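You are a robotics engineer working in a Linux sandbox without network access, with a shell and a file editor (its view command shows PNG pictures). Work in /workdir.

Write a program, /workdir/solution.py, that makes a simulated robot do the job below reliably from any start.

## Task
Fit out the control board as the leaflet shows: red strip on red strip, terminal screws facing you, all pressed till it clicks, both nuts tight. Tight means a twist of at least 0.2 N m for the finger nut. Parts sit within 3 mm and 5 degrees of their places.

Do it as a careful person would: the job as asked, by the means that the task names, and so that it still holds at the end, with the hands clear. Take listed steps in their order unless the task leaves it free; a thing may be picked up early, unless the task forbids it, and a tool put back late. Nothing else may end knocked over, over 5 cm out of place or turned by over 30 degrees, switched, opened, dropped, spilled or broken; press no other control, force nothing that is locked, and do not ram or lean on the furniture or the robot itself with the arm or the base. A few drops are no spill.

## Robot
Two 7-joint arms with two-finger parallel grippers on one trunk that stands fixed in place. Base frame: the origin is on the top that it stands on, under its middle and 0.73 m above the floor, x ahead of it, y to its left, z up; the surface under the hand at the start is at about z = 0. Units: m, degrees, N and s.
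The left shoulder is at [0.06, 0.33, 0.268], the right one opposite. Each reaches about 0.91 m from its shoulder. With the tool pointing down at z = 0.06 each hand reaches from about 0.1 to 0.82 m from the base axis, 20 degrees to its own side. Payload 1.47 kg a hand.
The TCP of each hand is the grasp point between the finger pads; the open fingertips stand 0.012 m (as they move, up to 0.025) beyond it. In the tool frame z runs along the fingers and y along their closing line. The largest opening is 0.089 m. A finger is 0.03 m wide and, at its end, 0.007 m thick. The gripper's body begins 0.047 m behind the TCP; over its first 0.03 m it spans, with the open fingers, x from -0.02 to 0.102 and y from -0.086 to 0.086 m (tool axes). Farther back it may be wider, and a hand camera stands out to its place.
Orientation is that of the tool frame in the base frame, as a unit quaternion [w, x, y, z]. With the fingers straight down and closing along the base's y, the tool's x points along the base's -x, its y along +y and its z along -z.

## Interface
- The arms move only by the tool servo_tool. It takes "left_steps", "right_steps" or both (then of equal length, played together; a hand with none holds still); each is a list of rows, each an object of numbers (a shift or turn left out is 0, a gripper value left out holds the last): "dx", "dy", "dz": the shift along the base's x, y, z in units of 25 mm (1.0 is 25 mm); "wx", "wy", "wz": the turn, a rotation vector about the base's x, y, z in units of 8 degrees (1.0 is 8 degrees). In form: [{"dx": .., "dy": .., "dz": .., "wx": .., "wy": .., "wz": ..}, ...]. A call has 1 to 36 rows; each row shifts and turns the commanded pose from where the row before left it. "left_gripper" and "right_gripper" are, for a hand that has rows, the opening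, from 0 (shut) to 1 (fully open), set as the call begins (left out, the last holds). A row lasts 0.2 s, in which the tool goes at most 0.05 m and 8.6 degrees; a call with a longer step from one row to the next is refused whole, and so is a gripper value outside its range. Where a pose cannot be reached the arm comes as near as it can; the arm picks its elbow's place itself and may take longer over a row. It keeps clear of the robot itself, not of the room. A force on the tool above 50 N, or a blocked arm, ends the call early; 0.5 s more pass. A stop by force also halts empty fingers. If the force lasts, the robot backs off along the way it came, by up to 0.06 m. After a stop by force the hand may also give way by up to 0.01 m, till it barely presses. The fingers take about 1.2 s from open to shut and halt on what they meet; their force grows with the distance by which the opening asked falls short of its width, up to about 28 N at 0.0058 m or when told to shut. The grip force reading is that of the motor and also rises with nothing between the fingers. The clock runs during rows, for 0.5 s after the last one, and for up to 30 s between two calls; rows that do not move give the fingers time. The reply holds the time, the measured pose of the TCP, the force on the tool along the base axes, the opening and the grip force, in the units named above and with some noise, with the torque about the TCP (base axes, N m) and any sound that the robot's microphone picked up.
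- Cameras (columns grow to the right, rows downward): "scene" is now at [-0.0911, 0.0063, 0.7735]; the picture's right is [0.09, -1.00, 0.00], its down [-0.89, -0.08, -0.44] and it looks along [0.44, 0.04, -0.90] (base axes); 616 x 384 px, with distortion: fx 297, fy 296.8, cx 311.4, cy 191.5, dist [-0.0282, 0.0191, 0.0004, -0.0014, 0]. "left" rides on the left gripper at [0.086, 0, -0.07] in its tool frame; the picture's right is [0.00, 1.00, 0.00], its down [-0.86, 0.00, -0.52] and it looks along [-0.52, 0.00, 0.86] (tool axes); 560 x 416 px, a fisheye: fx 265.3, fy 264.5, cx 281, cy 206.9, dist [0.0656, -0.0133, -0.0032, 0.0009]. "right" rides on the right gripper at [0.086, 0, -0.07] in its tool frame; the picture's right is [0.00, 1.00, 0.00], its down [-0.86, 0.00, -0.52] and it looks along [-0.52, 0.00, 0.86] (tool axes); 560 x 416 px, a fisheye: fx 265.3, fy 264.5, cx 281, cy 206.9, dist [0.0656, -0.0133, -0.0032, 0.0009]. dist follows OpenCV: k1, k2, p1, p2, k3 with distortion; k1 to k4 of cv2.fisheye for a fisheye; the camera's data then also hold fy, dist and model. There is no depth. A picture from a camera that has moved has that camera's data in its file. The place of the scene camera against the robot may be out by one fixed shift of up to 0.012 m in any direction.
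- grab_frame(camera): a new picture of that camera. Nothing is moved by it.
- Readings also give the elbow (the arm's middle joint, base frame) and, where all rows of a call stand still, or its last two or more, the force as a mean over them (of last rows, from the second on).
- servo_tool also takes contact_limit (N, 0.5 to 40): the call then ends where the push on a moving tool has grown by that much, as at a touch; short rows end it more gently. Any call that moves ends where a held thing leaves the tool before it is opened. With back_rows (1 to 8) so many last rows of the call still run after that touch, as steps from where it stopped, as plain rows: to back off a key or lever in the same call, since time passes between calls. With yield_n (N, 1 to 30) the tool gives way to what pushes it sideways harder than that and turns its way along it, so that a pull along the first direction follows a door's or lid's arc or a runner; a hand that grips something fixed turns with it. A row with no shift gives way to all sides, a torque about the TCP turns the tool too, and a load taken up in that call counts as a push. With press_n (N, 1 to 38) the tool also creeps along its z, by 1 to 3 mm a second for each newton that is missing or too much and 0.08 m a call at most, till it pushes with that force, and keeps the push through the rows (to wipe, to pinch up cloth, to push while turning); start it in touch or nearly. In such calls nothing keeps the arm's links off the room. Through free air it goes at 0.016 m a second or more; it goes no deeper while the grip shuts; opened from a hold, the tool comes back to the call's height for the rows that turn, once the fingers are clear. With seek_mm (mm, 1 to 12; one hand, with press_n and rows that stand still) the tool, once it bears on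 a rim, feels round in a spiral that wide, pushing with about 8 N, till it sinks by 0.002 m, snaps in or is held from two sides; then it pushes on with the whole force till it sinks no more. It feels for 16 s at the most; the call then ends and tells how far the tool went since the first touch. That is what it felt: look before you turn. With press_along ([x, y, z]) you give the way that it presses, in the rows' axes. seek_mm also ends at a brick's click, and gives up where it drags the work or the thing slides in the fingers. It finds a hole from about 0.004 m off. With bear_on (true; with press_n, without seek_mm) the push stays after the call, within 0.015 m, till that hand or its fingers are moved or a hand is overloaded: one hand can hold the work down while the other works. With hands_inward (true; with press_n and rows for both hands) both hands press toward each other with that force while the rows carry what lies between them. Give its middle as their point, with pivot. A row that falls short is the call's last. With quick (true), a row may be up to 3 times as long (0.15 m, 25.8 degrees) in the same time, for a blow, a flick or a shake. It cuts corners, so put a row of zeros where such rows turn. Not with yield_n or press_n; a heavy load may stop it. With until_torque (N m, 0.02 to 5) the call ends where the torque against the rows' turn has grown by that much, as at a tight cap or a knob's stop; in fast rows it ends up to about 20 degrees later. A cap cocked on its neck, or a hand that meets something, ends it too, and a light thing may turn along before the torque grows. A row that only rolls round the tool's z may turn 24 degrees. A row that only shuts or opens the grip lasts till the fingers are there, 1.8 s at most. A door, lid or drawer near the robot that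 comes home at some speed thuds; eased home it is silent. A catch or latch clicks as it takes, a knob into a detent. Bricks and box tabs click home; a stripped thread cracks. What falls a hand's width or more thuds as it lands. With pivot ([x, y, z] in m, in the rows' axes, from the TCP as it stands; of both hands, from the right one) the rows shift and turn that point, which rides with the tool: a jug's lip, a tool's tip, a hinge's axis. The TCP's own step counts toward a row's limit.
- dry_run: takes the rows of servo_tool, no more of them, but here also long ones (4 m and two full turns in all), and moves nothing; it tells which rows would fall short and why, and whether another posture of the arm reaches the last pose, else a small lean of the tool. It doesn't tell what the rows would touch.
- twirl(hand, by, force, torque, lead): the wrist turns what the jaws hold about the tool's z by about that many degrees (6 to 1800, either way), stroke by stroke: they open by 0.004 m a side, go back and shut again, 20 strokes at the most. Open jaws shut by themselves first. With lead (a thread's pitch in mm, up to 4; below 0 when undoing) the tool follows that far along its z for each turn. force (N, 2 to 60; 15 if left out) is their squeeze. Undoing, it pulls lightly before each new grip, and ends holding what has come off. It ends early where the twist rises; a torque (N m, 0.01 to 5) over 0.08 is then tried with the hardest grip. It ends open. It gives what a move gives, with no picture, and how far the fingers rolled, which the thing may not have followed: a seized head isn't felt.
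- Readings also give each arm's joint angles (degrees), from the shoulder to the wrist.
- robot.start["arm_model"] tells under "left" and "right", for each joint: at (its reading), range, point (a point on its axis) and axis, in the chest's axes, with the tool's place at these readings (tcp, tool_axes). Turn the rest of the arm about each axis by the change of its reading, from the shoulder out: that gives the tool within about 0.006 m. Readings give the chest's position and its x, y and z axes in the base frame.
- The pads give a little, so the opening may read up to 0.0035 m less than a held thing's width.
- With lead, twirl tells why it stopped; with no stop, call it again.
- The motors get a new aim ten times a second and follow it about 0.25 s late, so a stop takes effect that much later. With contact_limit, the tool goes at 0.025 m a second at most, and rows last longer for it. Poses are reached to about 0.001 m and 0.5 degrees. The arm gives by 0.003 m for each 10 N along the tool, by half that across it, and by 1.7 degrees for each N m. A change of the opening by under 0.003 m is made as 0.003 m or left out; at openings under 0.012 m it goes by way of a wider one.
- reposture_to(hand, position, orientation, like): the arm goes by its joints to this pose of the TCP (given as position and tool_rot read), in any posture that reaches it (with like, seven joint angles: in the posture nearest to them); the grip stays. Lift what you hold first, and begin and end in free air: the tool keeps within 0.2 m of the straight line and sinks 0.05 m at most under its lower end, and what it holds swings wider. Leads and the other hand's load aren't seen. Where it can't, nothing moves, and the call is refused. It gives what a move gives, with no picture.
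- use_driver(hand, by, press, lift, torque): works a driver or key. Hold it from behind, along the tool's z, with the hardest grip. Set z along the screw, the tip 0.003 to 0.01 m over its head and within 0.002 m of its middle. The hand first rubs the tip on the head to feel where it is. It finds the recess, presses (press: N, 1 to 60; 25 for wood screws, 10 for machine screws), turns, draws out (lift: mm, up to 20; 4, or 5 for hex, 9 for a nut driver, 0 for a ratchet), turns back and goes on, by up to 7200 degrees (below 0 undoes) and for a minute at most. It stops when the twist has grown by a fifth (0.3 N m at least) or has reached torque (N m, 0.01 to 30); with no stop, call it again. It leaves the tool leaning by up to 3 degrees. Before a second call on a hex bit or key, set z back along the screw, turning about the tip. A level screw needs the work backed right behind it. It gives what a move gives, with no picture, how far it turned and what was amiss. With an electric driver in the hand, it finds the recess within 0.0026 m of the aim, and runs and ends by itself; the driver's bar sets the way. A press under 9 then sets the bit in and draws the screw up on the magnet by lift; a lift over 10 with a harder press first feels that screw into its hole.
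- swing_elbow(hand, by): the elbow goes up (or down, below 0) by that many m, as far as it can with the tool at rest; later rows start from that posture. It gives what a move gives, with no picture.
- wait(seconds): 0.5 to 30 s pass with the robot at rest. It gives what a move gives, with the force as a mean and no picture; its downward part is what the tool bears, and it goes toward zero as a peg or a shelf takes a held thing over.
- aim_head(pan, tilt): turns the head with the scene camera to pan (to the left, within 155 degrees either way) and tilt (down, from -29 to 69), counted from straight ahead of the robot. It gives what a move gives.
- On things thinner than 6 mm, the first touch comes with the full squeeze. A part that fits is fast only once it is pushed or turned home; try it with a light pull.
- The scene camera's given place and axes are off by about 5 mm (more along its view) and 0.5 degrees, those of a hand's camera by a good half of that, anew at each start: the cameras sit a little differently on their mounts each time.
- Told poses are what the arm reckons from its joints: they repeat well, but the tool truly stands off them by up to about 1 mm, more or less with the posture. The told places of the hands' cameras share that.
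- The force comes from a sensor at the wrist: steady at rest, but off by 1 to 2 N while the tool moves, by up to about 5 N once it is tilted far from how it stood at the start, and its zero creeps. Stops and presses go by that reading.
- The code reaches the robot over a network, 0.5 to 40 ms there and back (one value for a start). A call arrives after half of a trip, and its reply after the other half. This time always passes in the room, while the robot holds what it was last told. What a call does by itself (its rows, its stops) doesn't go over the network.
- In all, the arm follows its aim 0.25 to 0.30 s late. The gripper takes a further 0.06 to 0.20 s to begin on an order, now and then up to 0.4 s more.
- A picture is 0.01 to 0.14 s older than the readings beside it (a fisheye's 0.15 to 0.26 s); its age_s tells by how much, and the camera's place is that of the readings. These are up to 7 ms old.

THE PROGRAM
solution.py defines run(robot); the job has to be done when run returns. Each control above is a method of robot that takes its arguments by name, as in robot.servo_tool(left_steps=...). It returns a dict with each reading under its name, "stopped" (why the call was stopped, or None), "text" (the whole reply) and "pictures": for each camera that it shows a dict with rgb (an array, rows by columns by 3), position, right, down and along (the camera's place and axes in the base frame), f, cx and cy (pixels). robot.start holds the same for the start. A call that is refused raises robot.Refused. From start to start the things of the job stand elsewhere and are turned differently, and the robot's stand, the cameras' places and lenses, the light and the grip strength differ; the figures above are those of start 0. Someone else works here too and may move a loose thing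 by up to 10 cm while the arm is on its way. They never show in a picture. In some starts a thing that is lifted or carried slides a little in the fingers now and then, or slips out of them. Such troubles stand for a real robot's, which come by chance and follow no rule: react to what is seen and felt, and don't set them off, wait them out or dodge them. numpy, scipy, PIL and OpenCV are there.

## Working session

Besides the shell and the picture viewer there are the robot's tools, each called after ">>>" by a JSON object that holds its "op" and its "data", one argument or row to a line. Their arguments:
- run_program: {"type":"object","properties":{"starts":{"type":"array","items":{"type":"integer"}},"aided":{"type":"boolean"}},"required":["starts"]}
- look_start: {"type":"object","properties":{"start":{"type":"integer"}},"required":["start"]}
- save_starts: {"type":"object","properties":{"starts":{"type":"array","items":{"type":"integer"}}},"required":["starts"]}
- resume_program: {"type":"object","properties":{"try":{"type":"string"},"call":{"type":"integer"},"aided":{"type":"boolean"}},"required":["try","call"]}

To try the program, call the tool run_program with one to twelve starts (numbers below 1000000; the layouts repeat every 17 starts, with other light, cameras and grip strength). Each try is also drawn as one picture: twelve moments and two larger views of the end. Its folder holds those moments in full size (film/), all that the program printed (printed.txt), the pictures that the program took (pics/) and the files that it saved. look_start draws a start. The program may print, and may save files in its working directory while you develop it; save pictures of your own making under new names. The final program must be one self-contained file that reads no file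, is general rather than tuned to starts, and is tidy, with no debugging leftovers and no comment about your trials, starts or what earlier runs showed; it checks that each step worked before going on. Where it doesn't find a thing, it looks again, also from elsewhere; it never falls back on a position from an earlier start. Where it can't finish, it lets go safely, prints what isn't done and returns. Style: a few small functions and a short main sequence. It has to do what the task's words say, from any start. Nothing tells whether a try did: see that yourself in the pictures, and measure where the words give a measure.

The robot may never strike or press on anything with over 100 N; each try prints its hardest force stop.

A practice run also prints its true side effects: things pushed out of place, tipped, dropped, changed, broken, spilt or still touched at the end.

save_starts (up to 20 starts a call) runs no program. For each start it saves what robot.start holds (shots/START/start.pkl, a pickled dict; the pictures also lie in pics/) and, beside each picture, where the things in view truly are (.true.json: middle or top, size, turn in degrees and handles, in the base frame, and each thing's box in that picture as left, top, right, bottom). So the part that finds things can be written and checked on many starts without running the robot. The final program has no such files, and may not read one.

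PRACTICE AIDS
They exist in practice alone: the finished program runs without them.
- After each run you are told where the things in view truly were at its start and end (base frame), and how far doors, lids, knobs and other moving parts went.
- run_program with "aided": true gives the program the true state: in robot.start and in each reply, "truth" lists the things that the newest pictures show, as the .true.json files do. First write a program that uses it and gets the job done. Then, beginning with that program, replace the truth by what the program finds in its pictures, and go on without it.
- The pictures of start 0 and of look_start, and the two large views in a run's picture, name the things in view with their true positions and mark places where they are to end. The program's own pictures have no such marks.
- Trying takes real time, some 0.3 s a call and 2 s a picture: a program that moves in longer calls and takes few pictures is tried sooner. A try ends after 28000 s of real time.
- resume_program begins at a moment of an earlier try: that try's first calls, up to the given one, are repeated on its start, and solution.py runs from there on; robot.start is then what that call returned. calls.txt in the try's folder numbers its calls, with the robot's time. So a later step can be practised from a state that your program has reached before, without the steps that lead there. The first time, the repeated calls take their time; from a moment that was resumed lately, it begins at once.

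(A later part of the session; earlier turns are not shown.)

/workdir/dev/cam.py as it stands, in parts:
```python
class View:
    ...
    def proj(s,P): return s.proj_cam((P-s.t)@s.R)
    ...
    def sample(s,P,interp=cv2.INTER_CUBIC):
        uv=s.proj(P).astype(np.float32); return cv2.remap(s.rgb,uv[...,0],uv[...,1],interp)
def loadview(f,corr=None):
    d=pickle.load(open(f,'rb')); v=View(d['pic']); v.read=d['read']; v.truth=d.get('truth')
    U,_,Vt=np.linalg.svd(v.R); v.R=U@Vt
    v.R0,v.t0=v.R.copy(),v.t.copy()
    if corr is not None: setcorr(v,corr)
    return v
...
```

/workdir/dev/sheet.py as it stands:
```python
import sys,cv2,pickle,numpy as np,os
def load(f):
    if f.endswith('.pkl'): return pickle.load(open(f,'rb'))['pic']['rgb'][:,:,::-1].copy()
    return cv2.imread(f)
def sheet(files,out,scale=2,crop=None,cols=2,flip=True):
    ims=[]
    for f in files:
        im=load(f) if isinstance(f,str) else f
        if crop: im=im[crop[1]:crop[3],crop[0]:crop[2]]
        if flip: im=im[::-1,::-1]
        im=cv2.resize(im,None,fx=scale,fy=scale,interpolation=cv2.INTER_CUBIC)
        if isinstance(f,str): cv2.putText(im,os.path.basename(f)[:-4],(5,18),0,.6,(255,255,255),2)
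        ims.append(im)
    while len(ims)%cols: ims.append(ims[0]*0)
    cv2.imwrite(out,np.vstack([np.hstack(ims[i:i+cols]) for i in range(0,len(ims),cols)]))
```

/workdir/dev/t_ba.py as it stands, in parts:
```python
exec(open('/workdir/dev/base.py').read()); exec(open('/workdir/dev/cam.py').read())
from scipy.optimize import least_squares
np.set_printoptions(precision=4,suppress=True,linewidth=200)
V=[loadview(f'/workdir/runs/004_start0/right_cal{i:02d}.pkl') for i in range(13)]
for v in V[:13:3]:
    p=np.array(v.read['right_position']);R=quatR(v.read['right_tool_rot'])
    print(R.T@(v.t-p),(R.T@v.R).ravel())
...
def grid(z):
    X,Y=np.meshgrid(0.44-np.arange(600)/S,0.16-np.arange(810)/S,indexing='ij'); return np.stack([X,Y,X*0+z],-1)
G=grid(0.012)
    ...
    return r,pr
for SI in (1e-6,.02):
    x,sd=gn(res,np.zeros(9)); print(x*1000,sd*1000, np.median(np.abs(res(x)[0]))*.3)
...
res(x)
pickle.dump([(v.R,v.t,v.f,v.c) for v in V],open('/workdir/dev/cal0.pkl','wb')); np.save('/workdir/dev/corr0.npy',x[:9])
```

```bash
cd /workdir; cat > dev/base2.py <<'E'
import math, time, json, os, pickle
import numpy as np, cv2
from scipy.spatial.transform import Rotation as Rot
np.set_printoptions(precision=4,suppress=True,linewidth=200)
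X,Y,Z=np.eye(3)
def quatR(q): return Rot.from_quat([q[1],q[2],q[3],q[0]]).as_matrix()
def Rquat(R):
    q=Rot.from_matrix(R).as_quat(); return [float(q[3]),float(q[0]),float(q[1]),float(q[2])]
def rot(axis,deg):
    a=np.array(axis,float); return Rot.from_rotvec(a/np.linalg.norm(a)*math.radians(deg)).as_matrix()
def down(cam,pitch=0):
    "camera toward azimuth cam; pitch>0 raises the camera"
    return rot(Z,cam+180)@np.diag([-1.,1,-1])@rot(Y,pitch)
def aim(tgt,R,dist):
    return np.array(tgt)-R@(np.array([.086,0,-.07])+np.array([-.5173,0,.8558])*dist)
class Arm:
    def __init__(s,rig,h):
        s.rig=rig; s.h=h; s.sg=1 if h=='right' else -1; s.S=np.array([.06,-.33*s.sg,.268])
    p=property(lambda s:np.array(s.rig.last[s.h+'_position'],float))
    R=property(lambda s:quatR(s.rig.last[s.h+'_tool_rot']))
    q=property(lambda s:np.array(s.rig.last[s.h+'_joint angles'],float))
    w=property(lambda s:s.rig.last[s.h+'_opening'])
    F=property(lambda s:np.array(s.rig.last[s.h+'_ft_force'],float))
    def fk(s,q):
        R=np.eye(3); p=s.S.copy(); P=[]
        for ax,a,d in zip((Z*s.sg,Y,Z*s.sg,Y,Z*s.sg,Y,Z*s.sg),q,([0,0,0],[0,0,.293],[.0525,0,0],[-.0775,0,.3425],[0,0,0],[-.076,0,0],[0,0,.247])):
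            R=R@rot(ax,a); p=p+R@d; P.append(p)
        return p,R@np.diag([-1.,-1,1]),np.array(P)
    def ik(s,p,R):
        S=s.S; z=R[:,2]; C=p-z*.247; f=(C-S)/np.linalg.norm(C-S)
        a=math.hypot(.293,.0525); b=math.hypot(.3425,.0775)
        for it in range(40):
            u=f-z*(f@z); u/=np.linalg.norm(u)
            d=C-.076*u-S; D=np.linalg.norm(d); Dc=min(max(D,.1),a+b-.005)
            az=math.atan2(d[1],d[0]); el=math.atan2(math.hypot(d[0],d[1]),d[2])
            q2=el-math.acos((a*a+Dc*Dc-b*b)/(2*a*Dc))-math.atan2(.0525,.293); q4=math.pi-math.acos((a*a+b*b-Dc*Dc)/(2*a*b))+math.atan2(.0525,.293)+math.atan2(.0775,.3425)
            f0=f; t=q2+q4; f=np.array([math.sin(t)*math.cos(az),math.sin(t)*math.sin(az),math.cos(t)])
            if np.linalg.norm(f-f0)<1e-4: break
        else: return None
        if D!=Dc: return None
        n=np.array([-math.sin(az),math.cos(az),0]); m=np.cross(f,z); m/=np.linalg.norm(m)
        return np.degrees([az*s.sg,q2,0,q4,s.sg*math.atan2(np.cross(n,m)@f,n@m),math.acos(f@z),s.sg*math.atan2(np.cross(u,R[:,0])@z,u@R[:,0])])
    def rows(s,path,step=.04,ang=8.):
        rows=[]; p0,R0=s.p,s.R
        for p,R in path:
            d=p-p0; w=np.degrees(Rot.from_matrix(R@R0.T).as_rotvec())
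            n=max(1,int(math.ceil(max(np.linalg.norm(d)/step,np.linalg.norm(w)/ang))))
            rows+=[dict(zip(('dx','dy','dz','wx','wy','wz'),np.r_[d/.025,w/8]/n))]*n; p0,R0=p,R
        return rows
    def send(s,rows,grip=None,**k):
        while rows:
            kw={s.h+'_steps':rows[:36]}; rows=rows[36:]
            if grip is not None: kw[s.h+'_gripper']=float(np.clip(grip/.0888,0,1))
            s.rig.last=r=s.rig.r.servo_tool(**kw,**k)
            if r['stopped']: print('STOP',r['stopped']); break
        return r
    def move(s,p,R=None,step=.04,settle=2,**k):
        p=np.array(p,float); R=s.R if R is None else R
        r=s.send(s.rows([(p,R)],step)+[{}]*settle,**k); s.report(p,R); return r
    def report(s,p,R):
        e=np.linalg.norm(s.p-p); a=np.degrees(Rot.from_matrix(R@s.R.T).magnitude())
        if e>0.002 or a>1: print('short',s.h,np.round(p,3),round(e,4),round(a,1))
    def travel(s,p,R,settle=2,**k):
        p=np.array(p,float); q0=s.q; q=s.ik(p,R); n=int(np.abs(q-q0).max()/7)+1
        path=[s.fk(q0+(q-q0)*t)[:2] for t in np.linspace(0,1,n+1)[1:-1]]+[(p,R)]
        r=s.send(s.rows(path)+[{}]*settle,**k); s.report(p,R)
        print('travel',s.h,q.round(),s.q.round(),'err',((s.p-p)*1000).round(1),'minz',round(min(x[0][2] for x in path),3)); return r
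    def grip(s,w,n=1): return s.send([{}]*n,grip=w)
    def snap(s,name): return s.rig.snap(s.h,name)
class Rig:
    def __init__(s,robot):
        s.r=robot; s.last=robot.start; s.L=Arm(s,'left'); s.R=Arm(s,'right')
    def snap(s,cam,name):
        r=s.r.grab_frame(camera=cam); pic=r['pictures'][cam]
        pickle.dump({'pic':pic,'read':{k:v for k,v in s.last.items() if k not in('pictures',)},'truth':r.get('truth')},open(name+'.pkl','wb'))
        return pic
def handover(sg,H=(.27,-.08,.175),az=118,dip=17):
    "A's frame; sg=+1: A is the right arm"
    R=down(az*sg+180,-(90-dip)); return np.array(H)*[1,sg,1],R
E
cat > dev/t2.py <<'E'
exec(open('/workdir/dev/base2.py').read())
class Rb: start=pickle.load(open('/workdir/shots/0/start.pkl','rb'))
g=Rig(Rb)
for a in (g.L,g.R): print(a.fk(a.q)[:2],a.p,a.R,a.ik(a.p,a.R))
for az in (105,115,125):
  for dip in (10,20,30):
    H,RA=handover(1,az=az,dip=dip); xa,ya,za=RA.T
    qa=g.R.ik(H+.015*xa-.02*za,RA)
    print(az,dip,za,qa.round(),g.R.fk(qa)[2][4],[g.L.ik(H-.025*xa,np.c_[xb,np.cross(xa,xb),xa]).round() for xb in (ya,-ya)])
E
python3 dev/t2.py
```

```text
(array([0.453 , 0.4549, 0.3374]), array([[-1.    , -0.0009, -0.    ],
       [-0.0009,  1.    ,  0.0003],
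       [ 0.    ,  0.0003, -1.    ]])) [0.4525 0.4554 0.3379] [[-1.    -0.002  0.   ]
 [-0.002  1.     0.   ]
 [-0.     0.    -1.   ]] [-17.7182 -12.9634   0.     112.5154  -0.      80.448  162.3964]
(array([ 0.5028, -0.0348,  0.3424]), array([[-1.    ,  0.0002, -0.0007],
       [ 0.0002,  1.    , -0.0002],
       [ 0.0007, -0.0002, -1.    ]])) [ 0.5025 -0.0345  0.3423] [[-1.  0.  0.]
 [ 0.  1.  0.]
 [ 0.  0. -1.]] [  33.7349   11.0488    0.       84.5373    0.       84.4139 -146.2651]
105 10 [-0.2549  0.9513 -0.1736] [ -0.  -2.   0. 159.  72.  87.  22.] [ 0.3083 -0.332   0.2761] [array([  62.,   -7.,    0.,  133.,    3.,   45., -105.]), array([ 62.,  -7.,   0., 133.,   3.,  45.,  75.])]
105 20 [-0.2432  0.9077 -0.342 ] [  3. -12.   0. 161.  70.  79.  31.] [ 0.2924 -0.3161  0.3132] [array([  61.,  -13.,    0.,  143.,    9.,   31., -110.]), array([ 61., -13.,   0., 143.,   9.,  31.,  70.])]
105 30 [-0.2241  0.8365 -0.5   ] [  9. -22.   0. 162.  66.  71.  42.] [ 0.2754 -0.2965  0.3445] [array([  63.,  -17.,    0.,  151.,   22.,   17., -122.]), array([ 63., -17.,   0., 151.,  22.,  17.,  58.])]
115 10 [-0.4162  0.8925 -0.1736] [  2.   5.   0. 150.  65.  90.  22.] [ 0.3508 -0.3218  0.2758] [array([ 63.,  -7.,   0., 133.,   1.,  45., -93.]), array([ 63.,  -7.,   0., 133.,   1.,  45.,  87.])]
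115 20 [-0.3971  0.8517 -0.342 ] [  5.  -5.   0. 153.  63.  83.  30.] [ 0.3344 -0.3076  0.3142] [array([ 63., -13.,   0., 143.,   2.,  30., -94.]), array([ 63., -13.,   0., 143.,   2.,  30.,  86.])]
115 30 [-0.366   0.7849 -0.5   ] [  9. -13.   0. 154.  59.  76.  38.] [ 0.3155 -0.2893  0.3471] [array([ 63., -17.,   0., 153.,   4.,  14., -96.]), array([ 63., -17.,   0., 153.,   4.,  14.,  84.])]
125 10 [-0.5649  0.8067 -0.1736] [  4.  11.   0. 142.  58.  94.  23.] [ 0.391  -0.3046  0.2755] [array([ 64.,  -7.,   0., 133.,  -2.,  45., -80.]), array([ 64.,  -7.,   0., 133.,  -2.,  45., 100.])]
125 20 [-0.539   0.7698 -0.342 ] [  7.   2.   0. 145.  56.  88.  29.] [ 0.3737 -0.2922  0.3147] [array([ 64., -13.,   0., 143.,  -6.,  31., -77.]), array([ 64., -13.,   0., 143.,  -6.,  31., 103.])]
125 30 [-0.4967  0.7094 -0.5   ] [ 10.  -6.   0. 147.  53.  81.  36.] [ 0.3529 -0.2757  0.3489] [array([ 63., -17.,   0., 152., -15.,  16., -69.]), array([ 63., -17.,   0., 152., -15.,  16., 111.])]
```

```bash
cd /workdir; cat > dev/e3.py <<'E'
def tip(w): return .012+math.sqrt(.055**2-(.035465-(.0888-w)/2)**2)-.042039
def run(robot):
    g=Rig(robot); t=time.time(); L,Rr=g.L,g.R
    C=np.array([0.34,0.025,0.012])
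    park=lambda a:a.travel([0.30,-a.sg*0.42,0.25],down(-a.sg*20))
    print(L.q,Rr.q)
    for a,o in ((Rr,L),(L,Rr)):
        park(o); sg=a.sg
        for i,(yaw,pitch,dist,off) in enumerate([(-170,10,.19,(0,0)),(180,10,.15,(0.02,.05)),(180,10,.15,(0.02,-.05)),(180,0,.15,(-0.03,-.05)),(180,0,.15,(-0.03,.05)),(135,0,.19,(0,0)),(90,0,.16,(0,.04)),(90,0,.16,(0,-.04)),(45,10,.19,(0,0)),(0,10,.19,(0,0)),(-45,10,.19,(0,0)),(-80,0,.19,(0,0))]):
            if i==0: yaw=175
            R=down(yaw*sg,pitch); p=aim(C+[off[0],off[1],0],R,dist)
            a.travel(p,R,settle=3); a.snap(f'{a.h}_cal{i:02d}')
        # post and bases
        a.travel([0.25,-sg*0.1,0.2],down(20*sg,-20)); a.snap(f'{a.h}_post0')
        a.travel([0.17,-sg*0.15,0.2],down(-40*sg,-25)); a.snap(f'{a.h}_post1')
        a.travel([0.3,-sg*0.2,0.25],down(0))
    park(L)
    # driver
    A,B=Rr,L
    c=np.array([0.28,-0.115,0.007]); az=111
    R=down(az+180,12); xa,ya,za=R.T
    edge=c+xa*0.0005; w=.020
    p=edge+xa*.015; p=p+za*((.001-edge[2])/za[2])-za*tip(w)
    A.travel(p-za*.08,R,grip=.03); A.snap('pick0'); A.move(p-za*.03); A.snap('pick1')
    r=A.move(p,R,contact_limit=6); print(r['text']); A.snap('pick2')
    r=A.grip(0); print(A.w,r['right_grip_force'],A.F); A.snap('pick3')
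    A.move(p+[0,0,.1]); A.snap('pick4'); print(A.w)
    H,RA=handover(1,(.27,-.08,.19),120,10); xa,ya,za=RA.T
    A.travel(H+.015*xa-(tip(w)-.0066)*za,RA); A.snap('hoA')
    RB=lambda xb:np.c_[xb,np.cross(xa,xb),xa]
    B.travel(H-.16*xa+[0,.05,0],RB(ya),grip=.025)
    for i,an in enumerate((0,45,90,135,180)):
        xb=rot(xa,an if (np.cross(xa,ya)@za<0) else -an)@ya
        B.travel(H-.06*xa,RB(xb)); B.snap(f'hoB{i}')
    pB=H-xa*(tip(.013)+.002)
    r=robot.dry_run(left_steps=B.rows([(pB,RB(-ya))],.005)); print(r['text'])
    r=B.move(pB,RB(-ya),contact_limit=6); print(r['text']); B.snap('hoB5'); A.snap('hoA1'); g.snap('scene','hoS')
    r=B.grip(0); print(r['text']); B.snap('hoB6')
    r=A.grip(.03); print(r['text'])
    B.move(pB-xa*.03); B.snap('hoB7'); A.snap('hoA2'); print(B.w)
    A.grip(.088)
    for i,an in enumerate((0,45,90,135)):
        xb=rot(xa,an if (np.cross(xa,ya)@za<0) else -an)@ya
        B.travel(pB-xa*.0+[0,0,0] if False else pB-xa*.03,RB(xb)); A.snap(f'hoA3{i}')
    print(time.time()-t)
E
cat dev/base2.py dev/e3.py > solution.py
```

```text
(no output)
```

>>> {"op": "run_program", "data": {
  "starts": [0],
  "aided": true
}}

```text
start 0: the program ran to its end; ended at 154 s after 105 calls; force stops 0; side effects: none; picture: runs/005_start0/film.png
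truly, at the start (base frame, m): bridge pillar middle [0.392, 0.396, 0.013], turned 100.0 degrees; bridge pillar middle [0.469, 0.136, 0.013], turned -34.0 degrees; fan bridge middle [0.341, 0.26, 0.007], turned -12.0 degrees; blue motor driver middle [0.179, 0.193, 0.007], turned 58.0 degrees; blue motor driver middle [0.443, -0.018, 0.007], turned -76.0 degrees; blue motor driver middle [0.117, -0.12, 0.007], turned 14.0 degrees; blue motor driver middle [0.28, -0.115, 0.007], turned 111.0 degrees; gold motor driver middle [0.282, -0.288, 0.007], turned 57.0 degrees; gold motor driver middle [0.146, -0.008, 0.007], turned -76.0 degrees; radio module middle [0.492, 0.085, 0.007], turned 147.0 degrees; ten amp fuse middle [0.196, -0.046, 0.002], turned -86.0 degrees; fifteen amp fuse middle [0.473, -0.211, 0.002], turned 52.0 degrees; twenty amp fuse middle [0.219, -0.092, 0.002], turned -130.0 degrees; terminal block middle [0.437, 0.068, 0.006], turned 151.0 degrees; terminal block middle [0.213, -0.235, 0.006], turned 102.0 degrees; terminal block middle [0.191, 0.008, 0.006], turned 132.0 degrees
truly, at the end (base frame, m): bridge pillar middle [0.392, 0.396, 0.013], turned 100.0 degrees; bridge pillar middle [0.469, 0.136, 0.013], turned -34.0 degrees; fan bridge middle [0.341, 0.26, 0.007], turned -12.0 degrees; blue motor driver middle [0.179, 0.193, 0.007], turned 58.0 degrees; blue motor driver middle [0.443, -0.018, 0.007], turned -76.0 degrees; blue motor driver middle [0.117, -0.12, 0.007], turned 14.0 degrees; blue motor driver middle [0.246, -0.023, 0.007], turned 117.0 degrees; gold motor driver middle [0.282, -0.288, 0.007], turned 57.0 degrees; gold motor driver middle [0.146, -0.008, 0.007], turned -76.0 degrees; radio module middle [0.492, 0.085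, 0.007], turned 147.0 degrees; ten amp fuse middle [0.196, -0.046, 0.002], turned -86.0 degrees; fifteen amp fuse middle [0.473, -0.211, 0.002], turned 52.0 degrees; twenty amp fuse middle [0.219, -0.092, 0.002], turned -130.0 degrees; terminal block middle [0.437, 0.068, 0.006], turned 151.0 degrees; terminal block middle [0.213, -0.235, 0.006], turned 102.0 degrees; terminal block middle [0.191, 0.008, 0.006], turned 132.0 degrees
4.5]
right_elbow: [0.1391, -0.3239, 0.5548]
left joints allow a turn about the tool's z of: [270.0, -80.0]
chest position: [-0.0001, -0.0002, 0.2681]
chest axes: [[1.0, 0.0, 0.0], [0.0, 1.0, 0.0], [0.0, 0.0, 1.0]]
head pan, tilt: [5.3, 63.7]
time_s: 136.0
left_position: [0.2676, -0.0761, 0.2169]
left_tool_rot: [0.085, 0.962, 0.259, 0.024]
left_ft_force: [0.1, -0.1, 0.2]
left_mean force: [0.27, 0.1, 0.28]
left_wrist_torque: [0.03, 0.02, 0.01]
left_opening: 0.0
left_grip_force: 23.1
left_joint angles: [56.2, -8.7, 6.8, 131.2, 0.5, 47.4, 92.9]
left_elbow: [0.059, 0.321, 0.566]
right_position: [0.2804, -0.0982, 0.1784]
right_tool_rot: [-0.323, 0.663, -0.382, -0.557]
right_ft_force: [1.6, -3.2, 1.9]
right_mean force: [1.54, -3.23, 1.99]
right_wrist_torque: [-0.19, -0.12, -0.05]
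right_opening: 0.0
right_grip_force: 21.6
right_joint angles: [6.7, 5.3, -3.8, 146.7, 61.7, 93.6, 24.5]
right_elbow: [0.1391, -0.3239, 0.5548]
left joints allow a turn about the tool's z of: [270.0, -80.0]
chest position: [-0.0001, -0.0002, 0.2681]
chest axes: [[1.0, 0.0, 0.0], [0.0, 1.0, 0.0], [0.0, 0.0, 1.0]]
head pan, tilt: [5.3, 63.7]
time_s: 137.4
left_position: [0.2676, -0.0761, 0.2169]
left_tool_rot: [0.085, 0.962, 0.259, 0.024]
left_ft_force: [0.3, 0.1, 0.2]
left_mean force: [0.23, 0.03, 0.25]
left_wrist_torque: [0.0, 0.05, 0.01]
left_opening: 0.0
left_grip_force: 22.9
left_joint angles: [56.2, -8.7, 6.8, 131.2, 0.5, 47.4, 92.9]
left_elbow: [0.059, 0.321, 0.566]
right_position: [0.2804, -0.0982, 0.1783]
right_tool_rot: [-0.323, 0.663, -0.382, -0.557]
right_ft_force: [1.6, -3.2, 2.1]
right_mean force: [1.52, -3.22, 2.01]
right_wrist_torque: [-0.2, -0.14, -0.06]
right_opening: 0.03
right_grip_force: 0.1
right_joint angles: [6.7, 5.3, -3.8, 146.7, 61.7, 93.6, 24.5]
right_elbow: [0.1391, -0.3239, 0.5548]
right joints allow a turn about the tool's z of: [150.0, -200.0]
chest position: [-0.0001, -0.0002, 0.2681]
chest axes: [[1.0, 0.0, 0.0], [0.0, 1.0, 0.0], [0.0, 0.0, 1.0]]
head pan, tilt: [5.3, 63.7]
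0.0
travel left [ 63. -11.   0. 129.  -1.  53. -86.] [ 76. -12. -13. 129.  -4.  53. -84.] err [0.6 0.3 0.1] minz 0.246
travel left [ 63. -11.   0. 129.  -1.  53. -41.] [ 71. -12.  -7. 129.  -3.  53. -40.] err [-0.5  0.3  0.6] minz 0.246
travel left [ 63. -11.   0. 129.  -1.  53.   4.] [ 65. -12.  -2. 129.  -1.  52.   4.] err [ 0.3 -0.4  0.4] minz 0.246
travel left [ 63. -11.   0. 129.  -1.  53.  49.] [ 64. -11.  -1. 129.  -1.  52.  49.] err [ 0.1 -0.3 -0.5] minz 0.246
166.72377562522888
```

```bash
cd /workdir/runs/005_start0; grep -v -E "^(chest|head|left_|right_|time_s|left joints|right joints)" printed.txt | cut -c1-250; python3 -c "
import sys; sys.path.insert(0,'/workdir/dev')
from sheet import *
sheet([n+'.pkl' for n in 'pick0 pick1 pick2 pick3 pick4 hoA hoB0 hoB2 hoB5 hoA1 hoB6 hoA2'.split()],'/workdir/v/a.png',1.7,crop=(140,150,420,400),cols=4)
"
```

```text
[-63.7 -17.4  39.2 112.3  11.   81.5 152.6] [  11.    12.2   26.4   84.4   -5.4   84.7 -142.6]
travel left [-21. -45.   0. 150.  -0.  75.  -1.] [-22. -45.   1. 150.   1.  75.  -1.] err [ 0.2 -0.6  0.2] minz 0.25
travel right [  48.   11.    0.  124.   10.   51. -134.] [  17.   13.   32.  124.    2.   51. -128.] err [ 0.  -0.8  0.4] minz 0.105
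travel right [  49.   25.    0.  110.   10.   52. -137.] [  23.   28.   29.  110.   -7.   51. -126.] err [-0.1  0.3  0.4] minz 0.068
travel right [  41.   14.    0.  127.    9.   47. -145.] [  12.   16.   30.  127.   -2.   46. -137.] err [-0.7 -0.1 -0.6] minz 0.061
travel right [  50.    3.    0.  143.    0.   34. -130.] [  16.    4.   33.  143.   -4.   34. -128.] err [ 0.8 -0.3 -0.1] minz 0.063
travel right [  57.   16.    0.  126.    0.   39. -123.] [  26.   18.   32.  125.  -15.   40. -111.] err [ 0.3  0.1 -0.5] minz 0.07
travel right [ 53.   7.   0. 130.   0.  42. -82.] [ 26.   8.  27. 130.  -5.  43. -78.] err [-0.6  0.3  0.6] minz 0.072
travel right [ 54.  15.   0. 125.   0.  40. -36.] [ 34.  16.  21. 125.  -9.  40. -30.] err [-0.2 -0.1 -0.2] minz 0.079
travel right [ 48.   5.   0. 139.   0.  36. -42.] [ 28.   5.  20. 139.  -3.  36. -39.] err [ 0.6 -0.3  0.1] minz 0.077
travel right [ 52.   2.   0. 141.  -3.  28.   9.] [ 32.   2.  20. 141.  -3.  27.  10.] err [-0.4  0.   0.2] minz 0.082
travel right [ 55.   4.   0. 136. -14.  35.  66.] [ 36.   4.  19. 136. -16.  35.  68.] err [-0.2  0.1 -0. ] minz 0.105
travel right [ 56.   8.   0. 129. -14.  46. 111.] [ 40.   9.  17. 128. -17.  47. 113.] err [ 0.3  0.5 -0.4] minz 0.105
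travel right [ 51.   6.   0. 132.   0.  42. 131.] [ 36.   6.  14. 132.  -2.  42. 132.] err [ 0.3 -0.6  0.4] minz 0.103
travel right [ 44. -16.   0. 137.   8.  78.  21.] [ 40. -17.   4. 137.   9.  78.  20.] err [ 0.  -0.2 -0.3] minz 0.11
travel right [ 32. -53.   0. 164.  24.  78.  65.] [ 28. -53.   4. 164.  27.  80.  62.] err [-0.9 -0.1 -0.3] minz 0.2
travel right [ 28. -41.   0. 148.  -0.  73.  28.] [ 29. -41.  -0. 148.  -0.  73.  29.] err [0.3 0.4 0.2] minz 0.207
travel right [-21. -45.   0. 150.   0.  75.  -1.] [  9. -50. -22. 150. -17.  78.  18.] err [-0.5  0.4 -0.2] minz 0.25
travel left [  44.    5.    0.  132.   10.   50. -138.] [  31.    5.   13.  132.    8.   50. -137.] err [-0.1  0.5  0.1] minz 0.105
travel left [  36.    9.    0.  134.    8.   46. -150.] [  26.    9.   10.  134.    6.   45. -148.] err [ 0.3  0.3 -0. ] minz 0.068
travel left [  45.   19.    0.  119.    9.   49. -141.] [  33.   20.   13.  119.    4.   48. -137.] err [-0.   0.1 -0. ] minz 0.068
travel left [  54.    9.    0.  135.   -0.   36. -126.] [  40.   10.   14.  134.   -5.   36. -122.] err [-0.6 -0.3 -0.2] minz 0.067
travel left [  45.   -3.    0.  150.   -0.   33. -135.] [  33.   -3.   11.  150.    2.   33. -137.] err [0.1 0.4 0.1] minz 0.07
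travel left [ 49.   1.   0. 138.  -0.  41. -86.] [ 34.   1.  15. 139.  -0.  40. -86.] err [-0.2 -0.1 -0.2] minz 0.075
travel left [ 43.  -1.   0. 146.  -0.  35. -47.] [ 31.  -1.  12. 146.   0.  35. -47.] err [ 0.2 -0.1  0.3] minz 0.079
travel left [ 51.   9.   0. 134.  -0.  38. -39.] [ 36.   9.  15. 134.  -4.  38. -36.] err [ 0.1 -0.3 -0.4] minz 0.079
travel left [ 48.  -5.   0. 149.  -1.  27.   3.] [ 35.  -5.  13. 149.   2.  26.   1.] err [ 0.  -0.   0.4] minz 0.083
travel left [ 50.  -3.   0. 145. -14.  33.  62.] [ 31.  -3.  19. 145. -13.  32.  61.] err [-0.   0.1  0.5] minz 0.105
travel left [ 52.   1.   0. 137. -15.  43. 108.] [ 31.   2.  21. 137. -15.  44. 108.] err [ 0.4 -0.2 -0. ] minz 0.105
travel left [ 46.  -1.   0. 140.  -0.  41. 126.] [ 28.  -1.  18. 140.   0.  40. 126.] err [-0.2  1.  -0.3] minz 0.104
travel left [ 44. -16.   0. 137.   8.  78.  21.] [ 39. -16.   5. 137.   9.  78.  20.] err [ 0.3 -0.9  0.2] minz 0.109
travel left [ 32. -53.   0. 164.  24.  78.  65.] [ 28. -53.   4. 163.  27.  80.  63.] err [-0.3 -0.1 -0.1] minz 0.2
travel left [ 28. -41.   0. 148.  -0.  73.  28.] [ 28. -41.   0. 148.   0.  73.  28.] err [0.2 0.1 0.3] minz 0.207
travel left [-21. -45.   0. 150.  -0.  75.  -1.] [  8. -49. -22. 150. -17.  78.  17.] err [-0.5 -0.1 -0.3] minz 0.25
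travel right [ 51. -15.   0. 154. -14.  48. 130.] [ 20. -18.  32. 154.  -1.  47. 120.] err [-0.2 -0.2  0.4] minz 0.107
0.0 21.6 [ 0.1  0.6 -0.4]
0.0
travel right [  3.   5.   0. 147.  61.  93.  25.] [  7.   5.  -4. 147.  62.  94.  24.] err [ 0.2 -0.4 -0. ] minz 0.105
travel left [ 60. -26.   0. 125.   0.  71. -90.] [ 75. -26. -12. 124.  -6.  71. -85.] err [ 0.4 -0.3 -0.2] minz 0.258
travel left [ 63. -12.   0. 129.  -1.  53. -86.] [ 75. -12. -11. 129.  -4.  53. -84.] err [-0.1  0.4 -0.4] minz 0.249
travel left [ 63. -12.   0. 129.  -1.  53. -41.] [ 70. -12.  -6. 128.  -2.  53. -41.] err [0.5 0.6 0.5] minz 0.249
travel left [ 63. -12.   0. 129.  -1.  53.   4.] [ 68. -12.  -4. 128.  -2.  53.   4.] err [ 0.2 -0.6  0.4] minz 0.249
travel left [ 63. -12.   0. 129.  -1.  53.  49.] [ 62. -12.   1. 129.  -1.  53.  49.] err [-0.5  0.2 -0.2] minz 0.249
travel left [ 63. -12.   0. 129.  -1.  53.  94.] [ 57. -12.   6. 129.   1.  53.  92.] err [ 0.1 -0.4 -0.7] minz 0.249
every row is in reach
0.0
travel left [ 63. -11.   0. 129.  -1.  53. -86.] [ 76. -12. -13. 129.  -4.  53. -84.] err [0.6 0.3 0.1] minz 0.246
travel left [ 63. -11.   0. 129.  -1.  53. -41.] [ 71. -12.  -7. 129.  -3.  53. -40.] err [-0.5  0.3  0.6] minz 0.246
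travel left [ 63. -11.   0. 129.  -1.  53.   4.] [ 65. -12.  -2. 129.  -1.  52.   4.] err [ 0.3 -0.4  0.4] minz 0.246
travel left [ 63. -11.   0. 129.  -1.  53.  49.] [ 64. -11.  -1. 129.  -1.  52.  49.] err [ 0.1 -0.3 -0.5] minz 0.246
166.72377562522888
```

View /workdir/v/a.png

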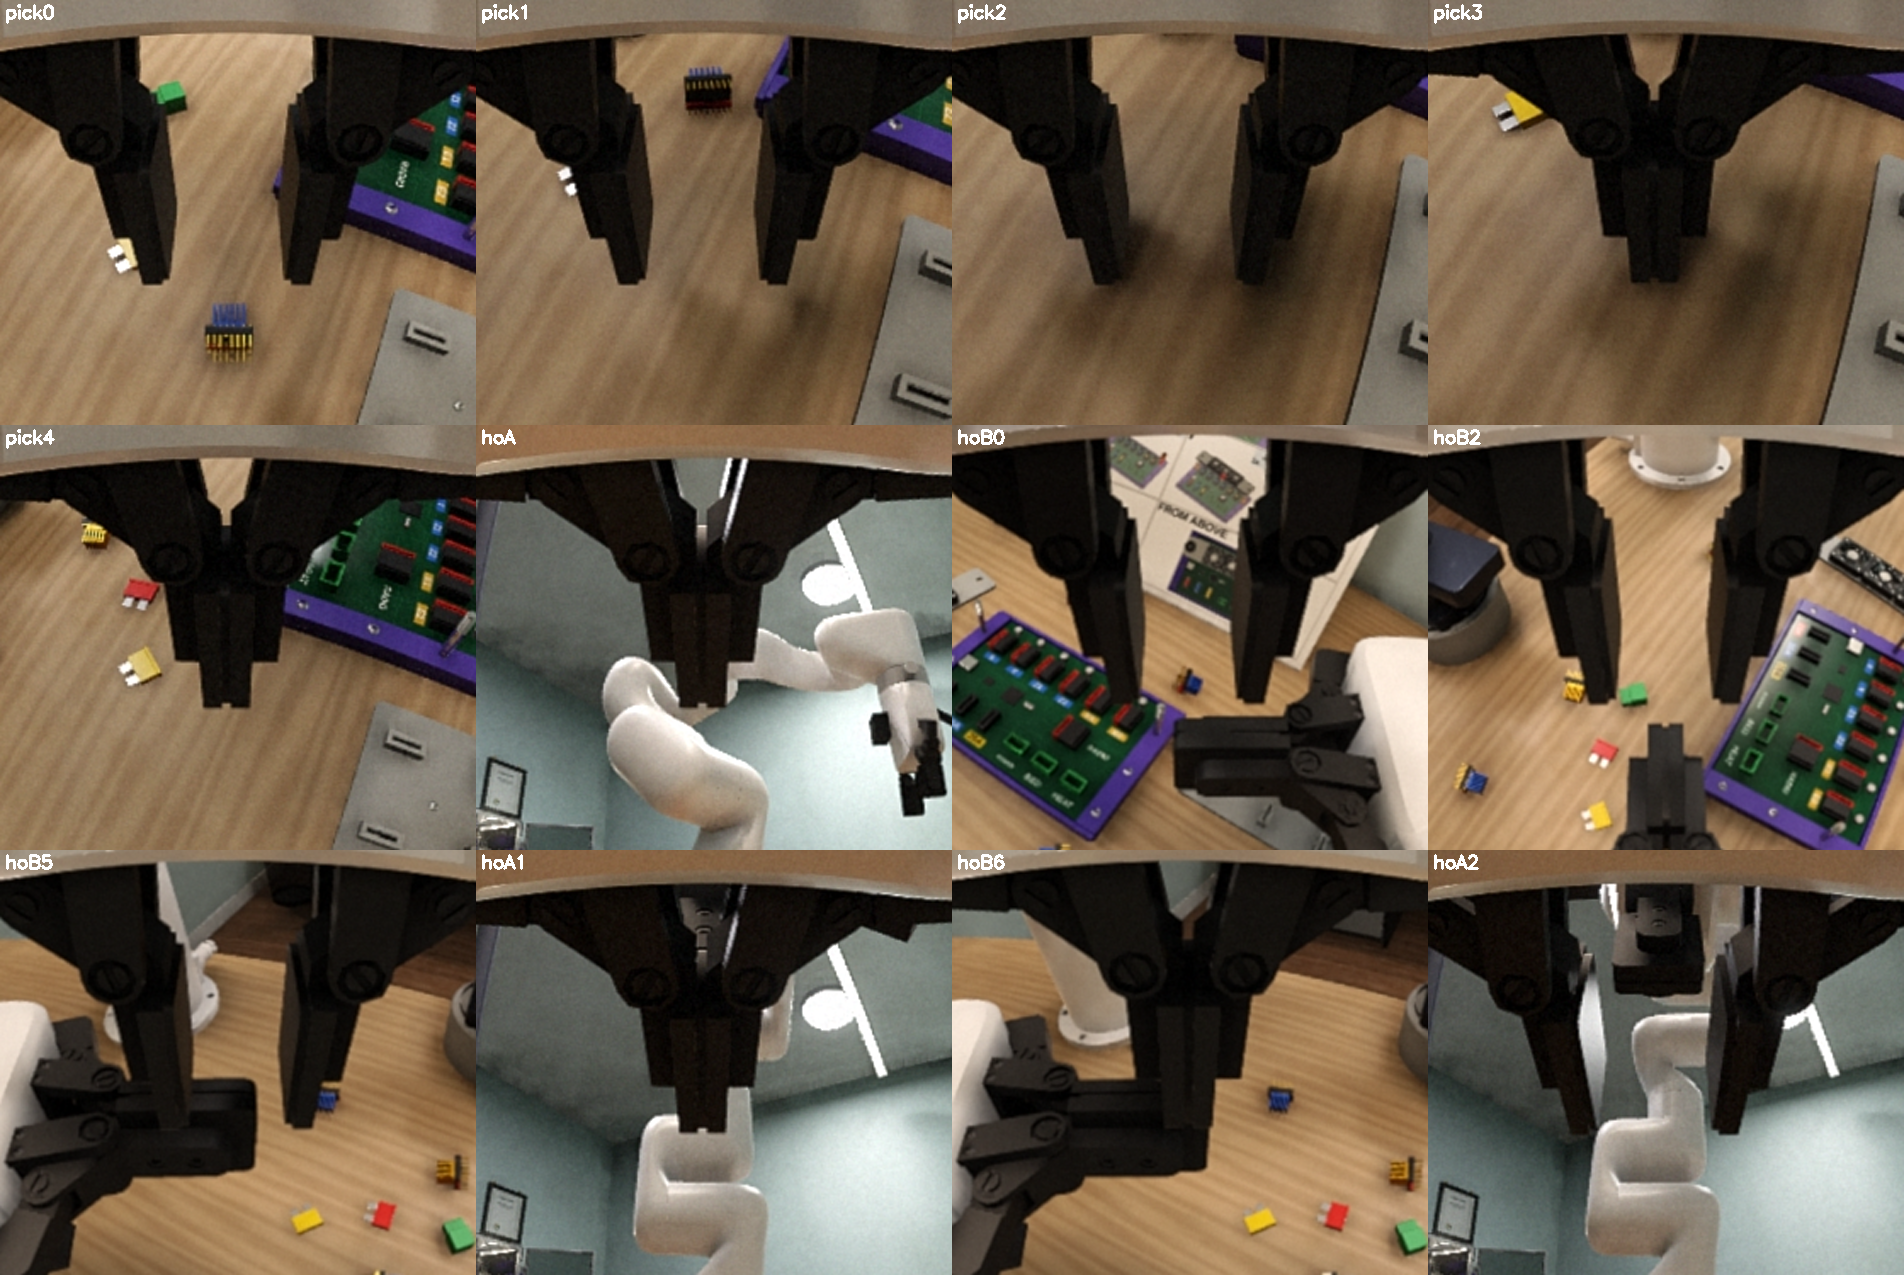

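```bash
cd /workdir; python3 - <<'E'
s=open('dev/t_ba.py').read()
s=s.replace("dev/base.py","dev/base2.py").replace("X,Y=np.meshgrid","Xg,Yg=np.meshgrid").replace("np.stack([X,Y,X*0+z]","np.stack([Xg,Yg,Xg*0+z]")
s=s.replace("V=[loadview(f'/workdir/runs/004_start0/right_cal{i:02d}.pkl') for i in range(13)]","import sys; h=sys.argv[1]\nV=[loadview(f'/workdir/runs/005_start0/{h}_cal{i:02d}.pkl') for i in range(12)]")
s=s.replace("range(13)","range(12)").replace("78","72").replace("v.read['right_position']","v.read[h+'_position']").replace("v.read['right_tool_rot']","v.read[h+'_tool_rot']")
s=s.replace("(1e-6,.02)","(.02,1e-6)").replace("'/workdir/dev/cal0.pkl'","f'/workdir/dev/cal0{h}.pkl'").replace("'/workdir/dev/corr0.npy'","f'/workdir/dev/corr0{h}.npy'")
open('dev/t_ba.py','w').write(s)
E
python3 dev/t_ba.py right; python3 dev/t_ba.py left
```

```text
[ 0.0861  0.0001 -0.0699] [ 0.0011 -0.8558 -0.5174  1.      0.0008  0.0008 -0.0003 -0.5174  0.8558]
[ 0.0861  0.0004 -0.07  ] [ 0.     -0.8558 -0.5173  1.     -0.0005  0.001  -0.0011 -0.5173  0.8558]
[ 0.0864  0.0001 -0.0703] [-0.0001 -0.8563 -0.5164  1.     -0.0004  0.0004 -0.0005 -0.5164  0.8563]
[ 0.0864 -0.0002 -0.0701] [ 0.0004 -0.8571 -0.5151  1.      0.0006 -0.0001  0.0004 -0.5151  0.8571]
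2385
[-1.8226  1.0029 -1.6877 -1.831  -7.834  -1.0363  0.3279 -2.9331 -1.3282] [0.0409 0.06   0.118  0.5968 0.7327 0.1222 0.5746 0.8175 0.7004] 0.24095874884864588
[-1.8398  1.3078 -1.909  -4.1257 -9.0209 -0.9172  4.2535 -4.148   2.8663] [0.1996 0.4884 1.0866 1.5928 1.5792 1.9072 1.3796 1.5437 1.803 ] 0.15991154409358027
[[ 0.0947  0.1025 -0.0273 -0.2631 -0.2933 -0.3677]
 [-0.1129 -0.0606 -0.0415 -0.5379  0.0631  0.0998]
 [-0.0436  0.0092  0.2061  0.0726  0.5664 -0.2026]
 [-0.0204 -0.0043 -0.1092  0.1774 -0.2181 -0.1782]
 [ 0.0801 -0.0724 -0.1099  0.0531  0.1748 -1.0195]
 [ 0.0533 -0.0573 -0.0435  0.4696 -0.1254  0.482 ]
 [ 0.2265  0.0897 -0.247  -0.5013 -0.6066  0.5439]
 [-0.0895 -0.027   0.036   0.5282  0.2304  0.1942]
 [-0.1699  0.0675  0.4499  0.1222  0.4513  0.4283]
 [ 0.0471 -0.0967  0.1009 -0.0154  0.3108  0.3414]
 [-0.1202  0.1428 -0.0518 -0.0156  0.0649 -0.226 ]
 [ 0.0548 -0.0935 -0.1627  0.0097 -0.0637  0.0484]]
[-1.7443  1.0874 -1.7071 -2.8338 -5.3592 -0.7899  0.     -0.     -0.    ] [0.0356 0.0512 0.0603 0.2118 0.1882 0.1082 0.001  0.001  0.001 ] 0.24133285638218024
[-1.6827  1.3722 -1.7849 -1.5167 -5.8222 -0.566   0.     -0.     -0.    ] [0.1918 0.4829 1.0851 0.5268 0.9879 1.8922 0.001  0.001  0.001 ] 0.16205422119604254
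[[ 0.0879  0.1137 -0.0818 -0.2806 -0.2889 -0.4636]
 [-0.1357 -0.0817 -0.0195  0.2831 -0.3372 -0.1608]
 [-0.0317 -0.0171  0.17   -0.6792  0.5293 -0.25  ]
 [-0.028  -0.026  -0.1512 -0.5    -0.061  -0.2088]
 [ 0.0562 -0.067  -0.0469  0.6838  0.3511 -0.8588]
 [ 0.0901 -0.0671 -0.0218  0.5392 -0.0636  0.2572]
 [ 0.2215  0.1509 -0.1465 -0.1399 -0.5574  0.7834]
 [-0.0833 -0.0449  0.077  -0.0392  0.2726 -0.1235]
 [-0.1479  0.0609  0.4412  0.1297  0.3881  0.4139]
 [ 0.0483 -0.114   0.0684 -0.0102  0.3026  0.4021]
 [-0.1304  0.1546 -0.0946 -0.1609  0.0119  0.0772]
 [ 0.0529 -0.0624 -0.1943 -0.0317 -0.0679  0.2601]]
[ 0.0857  0.0005 -0.0716] [ 0.0014 -0.8554 -0.518   1.      0.0012  0.0008 -0.     -0.518   0.8554]
[ 0.0852  0.0009 -0.0714] [ 0.0009 -0.8559 -0.5172  1.      0.0001  0.0015 -0.0012 -0.5172  0.8559]
[ 0.0855 -0.001  -0.0717] [ 0.0009 -0.8561 -0.5169  1.      0.001  -0.0001  0.0006 -0.5169  0.8561]
[ 0.0875 -0.0008 -0.0714] [ 0.0015 -0.856  -0.517   1.      0.0013  0.0007  0.0001 -0.517   0.856 ]
1968
[ 0.334  -0.0004  1.4658 -1.449  -7.7994  2.2204  0.519  -6.5432 -2.7157] [0.046  0.0639 0.1374 0.7378 0.8643 0.1228 0.7436 0.9824 0.8542] 0.18758422015924348
[ 0.4785 -0.2424  1.4289 -5.2305 -5.5792  2.6963  5.4174 -3.5416  1.042 ] [0.1974 0.4858 1.0878 1.7462 1.6348 1.9297 1.5591 1.6323 1.971 ] 0.13979508236808522
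[[-0.0711  0.0732  0.1476  0.3273 -0.1954 -0.3574]
 [ 0.0454 -0.0136  0.0478 -1.1211  0.1737 -0.2451]
 [-0.0299 -0.0727 -0.0252  0.7954  0.099  -0.3766]
 [ 0.0835  0.1171 -0.0516 -0.544   0.0586  1.0337]
 [ 0.0195 -0.2689 -0.1484  0.3166 -0.7229  0.2978]
 [ 0.0123  0.1027  0.093  -0.4276  0.3529  0.3496]
 [-0.0687 -0.0104 -0.2086 -0.3195  0.3995  0.3743]
 [ 0.0098  0.0077 -0.294   0.1232 -0.1666 -0.216 ]
 [ 0.0493  0.0598 -0.0841 -0.0189 -0.0617 -0.6223]
 [-0.0664 -0.1527  0.0744  0.1979  0.0114 -0.4265]
 [-0.0049  0.0483  0.1953 -0.1423  0.2831 -0.1592]
 [ 0.0211  0.1096  0.2538  0.0649  0.0248  0.3225]]
[ 0.5114  0.1447  1.5234 -3.5486 -2.2928  2.5948  0.     -0.     -0.    ] [0.0379 0.0546 0.0635 0.2363 0.203  0.1109 0.001  0.001  0.001 ] 0.19069947869715181
[ 0.5763 -0.0291  1.6751 -3.7372 -2.6265  3.0475  0.     -0.     -0.    ] [0.1872 0.4799 1.0848 0.558  0.9706 1.9158 0.001  0.001  0.001 ] 0.14178400367008848
[[-0.07    0.0638  0.1055  0.3043 -0.22   -0.3536]
 [ 0.0576 -0.0066  0.1046 -0.4371  0.1359 -0.2862]
 [-0.0328 -0.0753 -0.056  -0.0884  0.1246 -0.7523]
 [ 0.077   0.1172 -0.1104 -1.1874  0.2087  0.7068]
 [-0.0365 -0.2588 -0.0508  0.8255 -0.5217  0.7692]
 [ 0.0462  0.1098  0.0283 -0.2731  0.2966  0.3368]
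 [-0.0709 -0.0001 -0.1622  0.1053  0.2172  0.2772]
 [ 0.0138  0.0077 -0.3424 -0.0742 -0.0479 -0.123 ]
 [ 0.0481  0.0599 -0.1232 -0.054  -0.1048 -0.2885]
 [-0.0614 -0.1604  0.0895  0.0455 -0.0276 -0.5502]
 [-0.0032  0.0607  0.2078 -0.3434  0.1484 -0.2117]
 [ 0.0322  0.082   0.3092  0.1026  0.0608  0.43  ]]
```

```bash
cd /workdir; cat > dev/mv.py <<'E'
exec(open('/workdir/dev/base2.py').read()); exec(open('/workdir/dev/cam.py').read())
def calviews(h='right'):
    V=[loadview(f'/workdir/runs/005_start0/{h}_cal{i:02d}.pkl') for i in range(12)]
    for v,(R,t,f,c) in zip(V,pickle.load(open(f'/workdir/dev/cal0{h}.pkl','rb'))): v.R,v.t=R,t
    return V
def plane(c,yaw,half,z,S):
    a=np.arange(int(2*half[0]*S)); b=np.arange(int(2*half[1]*S))
    A,B=np.meshgrid(half[0]-(a+.5)/S,half[1]-(b+.5)/S,indexing='ij')
    return np.stack([A,B,A*0],-1)@rot(Z,yaw).T+[c[0],c[1],z]
def mosaic(V,G):
    ims=[]
    for v in V:
        uv=v.proj(G); im=v.sample(G).astype(np.float32)
        bad=(uv[...,1]>355)|(uv[...,1]<2)|(uv[...,0]<30)|(uv[...,0]>530)|((uv[...,1]>243)&(np.abs(uv[...,0]-281)>80))
        im[bad]=np.nan; ims.append(im)
    return np.array(ims)
E
cat > dev/t3.py <<'E'
exec(open('/workdir/dev/mv.py').read())
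import warnings; warnings.simplefilter('ignore')
V=calviews()
G=plane((.34,.025),0,(.085,.12),.0105,8000)
m=np.nan_to_num(np.nanmedian(mosaic(V,G),0))
cv2.imwrite('/workdir/v/a.png',(255*(m/255).clip(0,1)**.7).astype(np.uint8)[:,:,::-1])
E
python3 dev/t3.py
```

```text
(no output)
```

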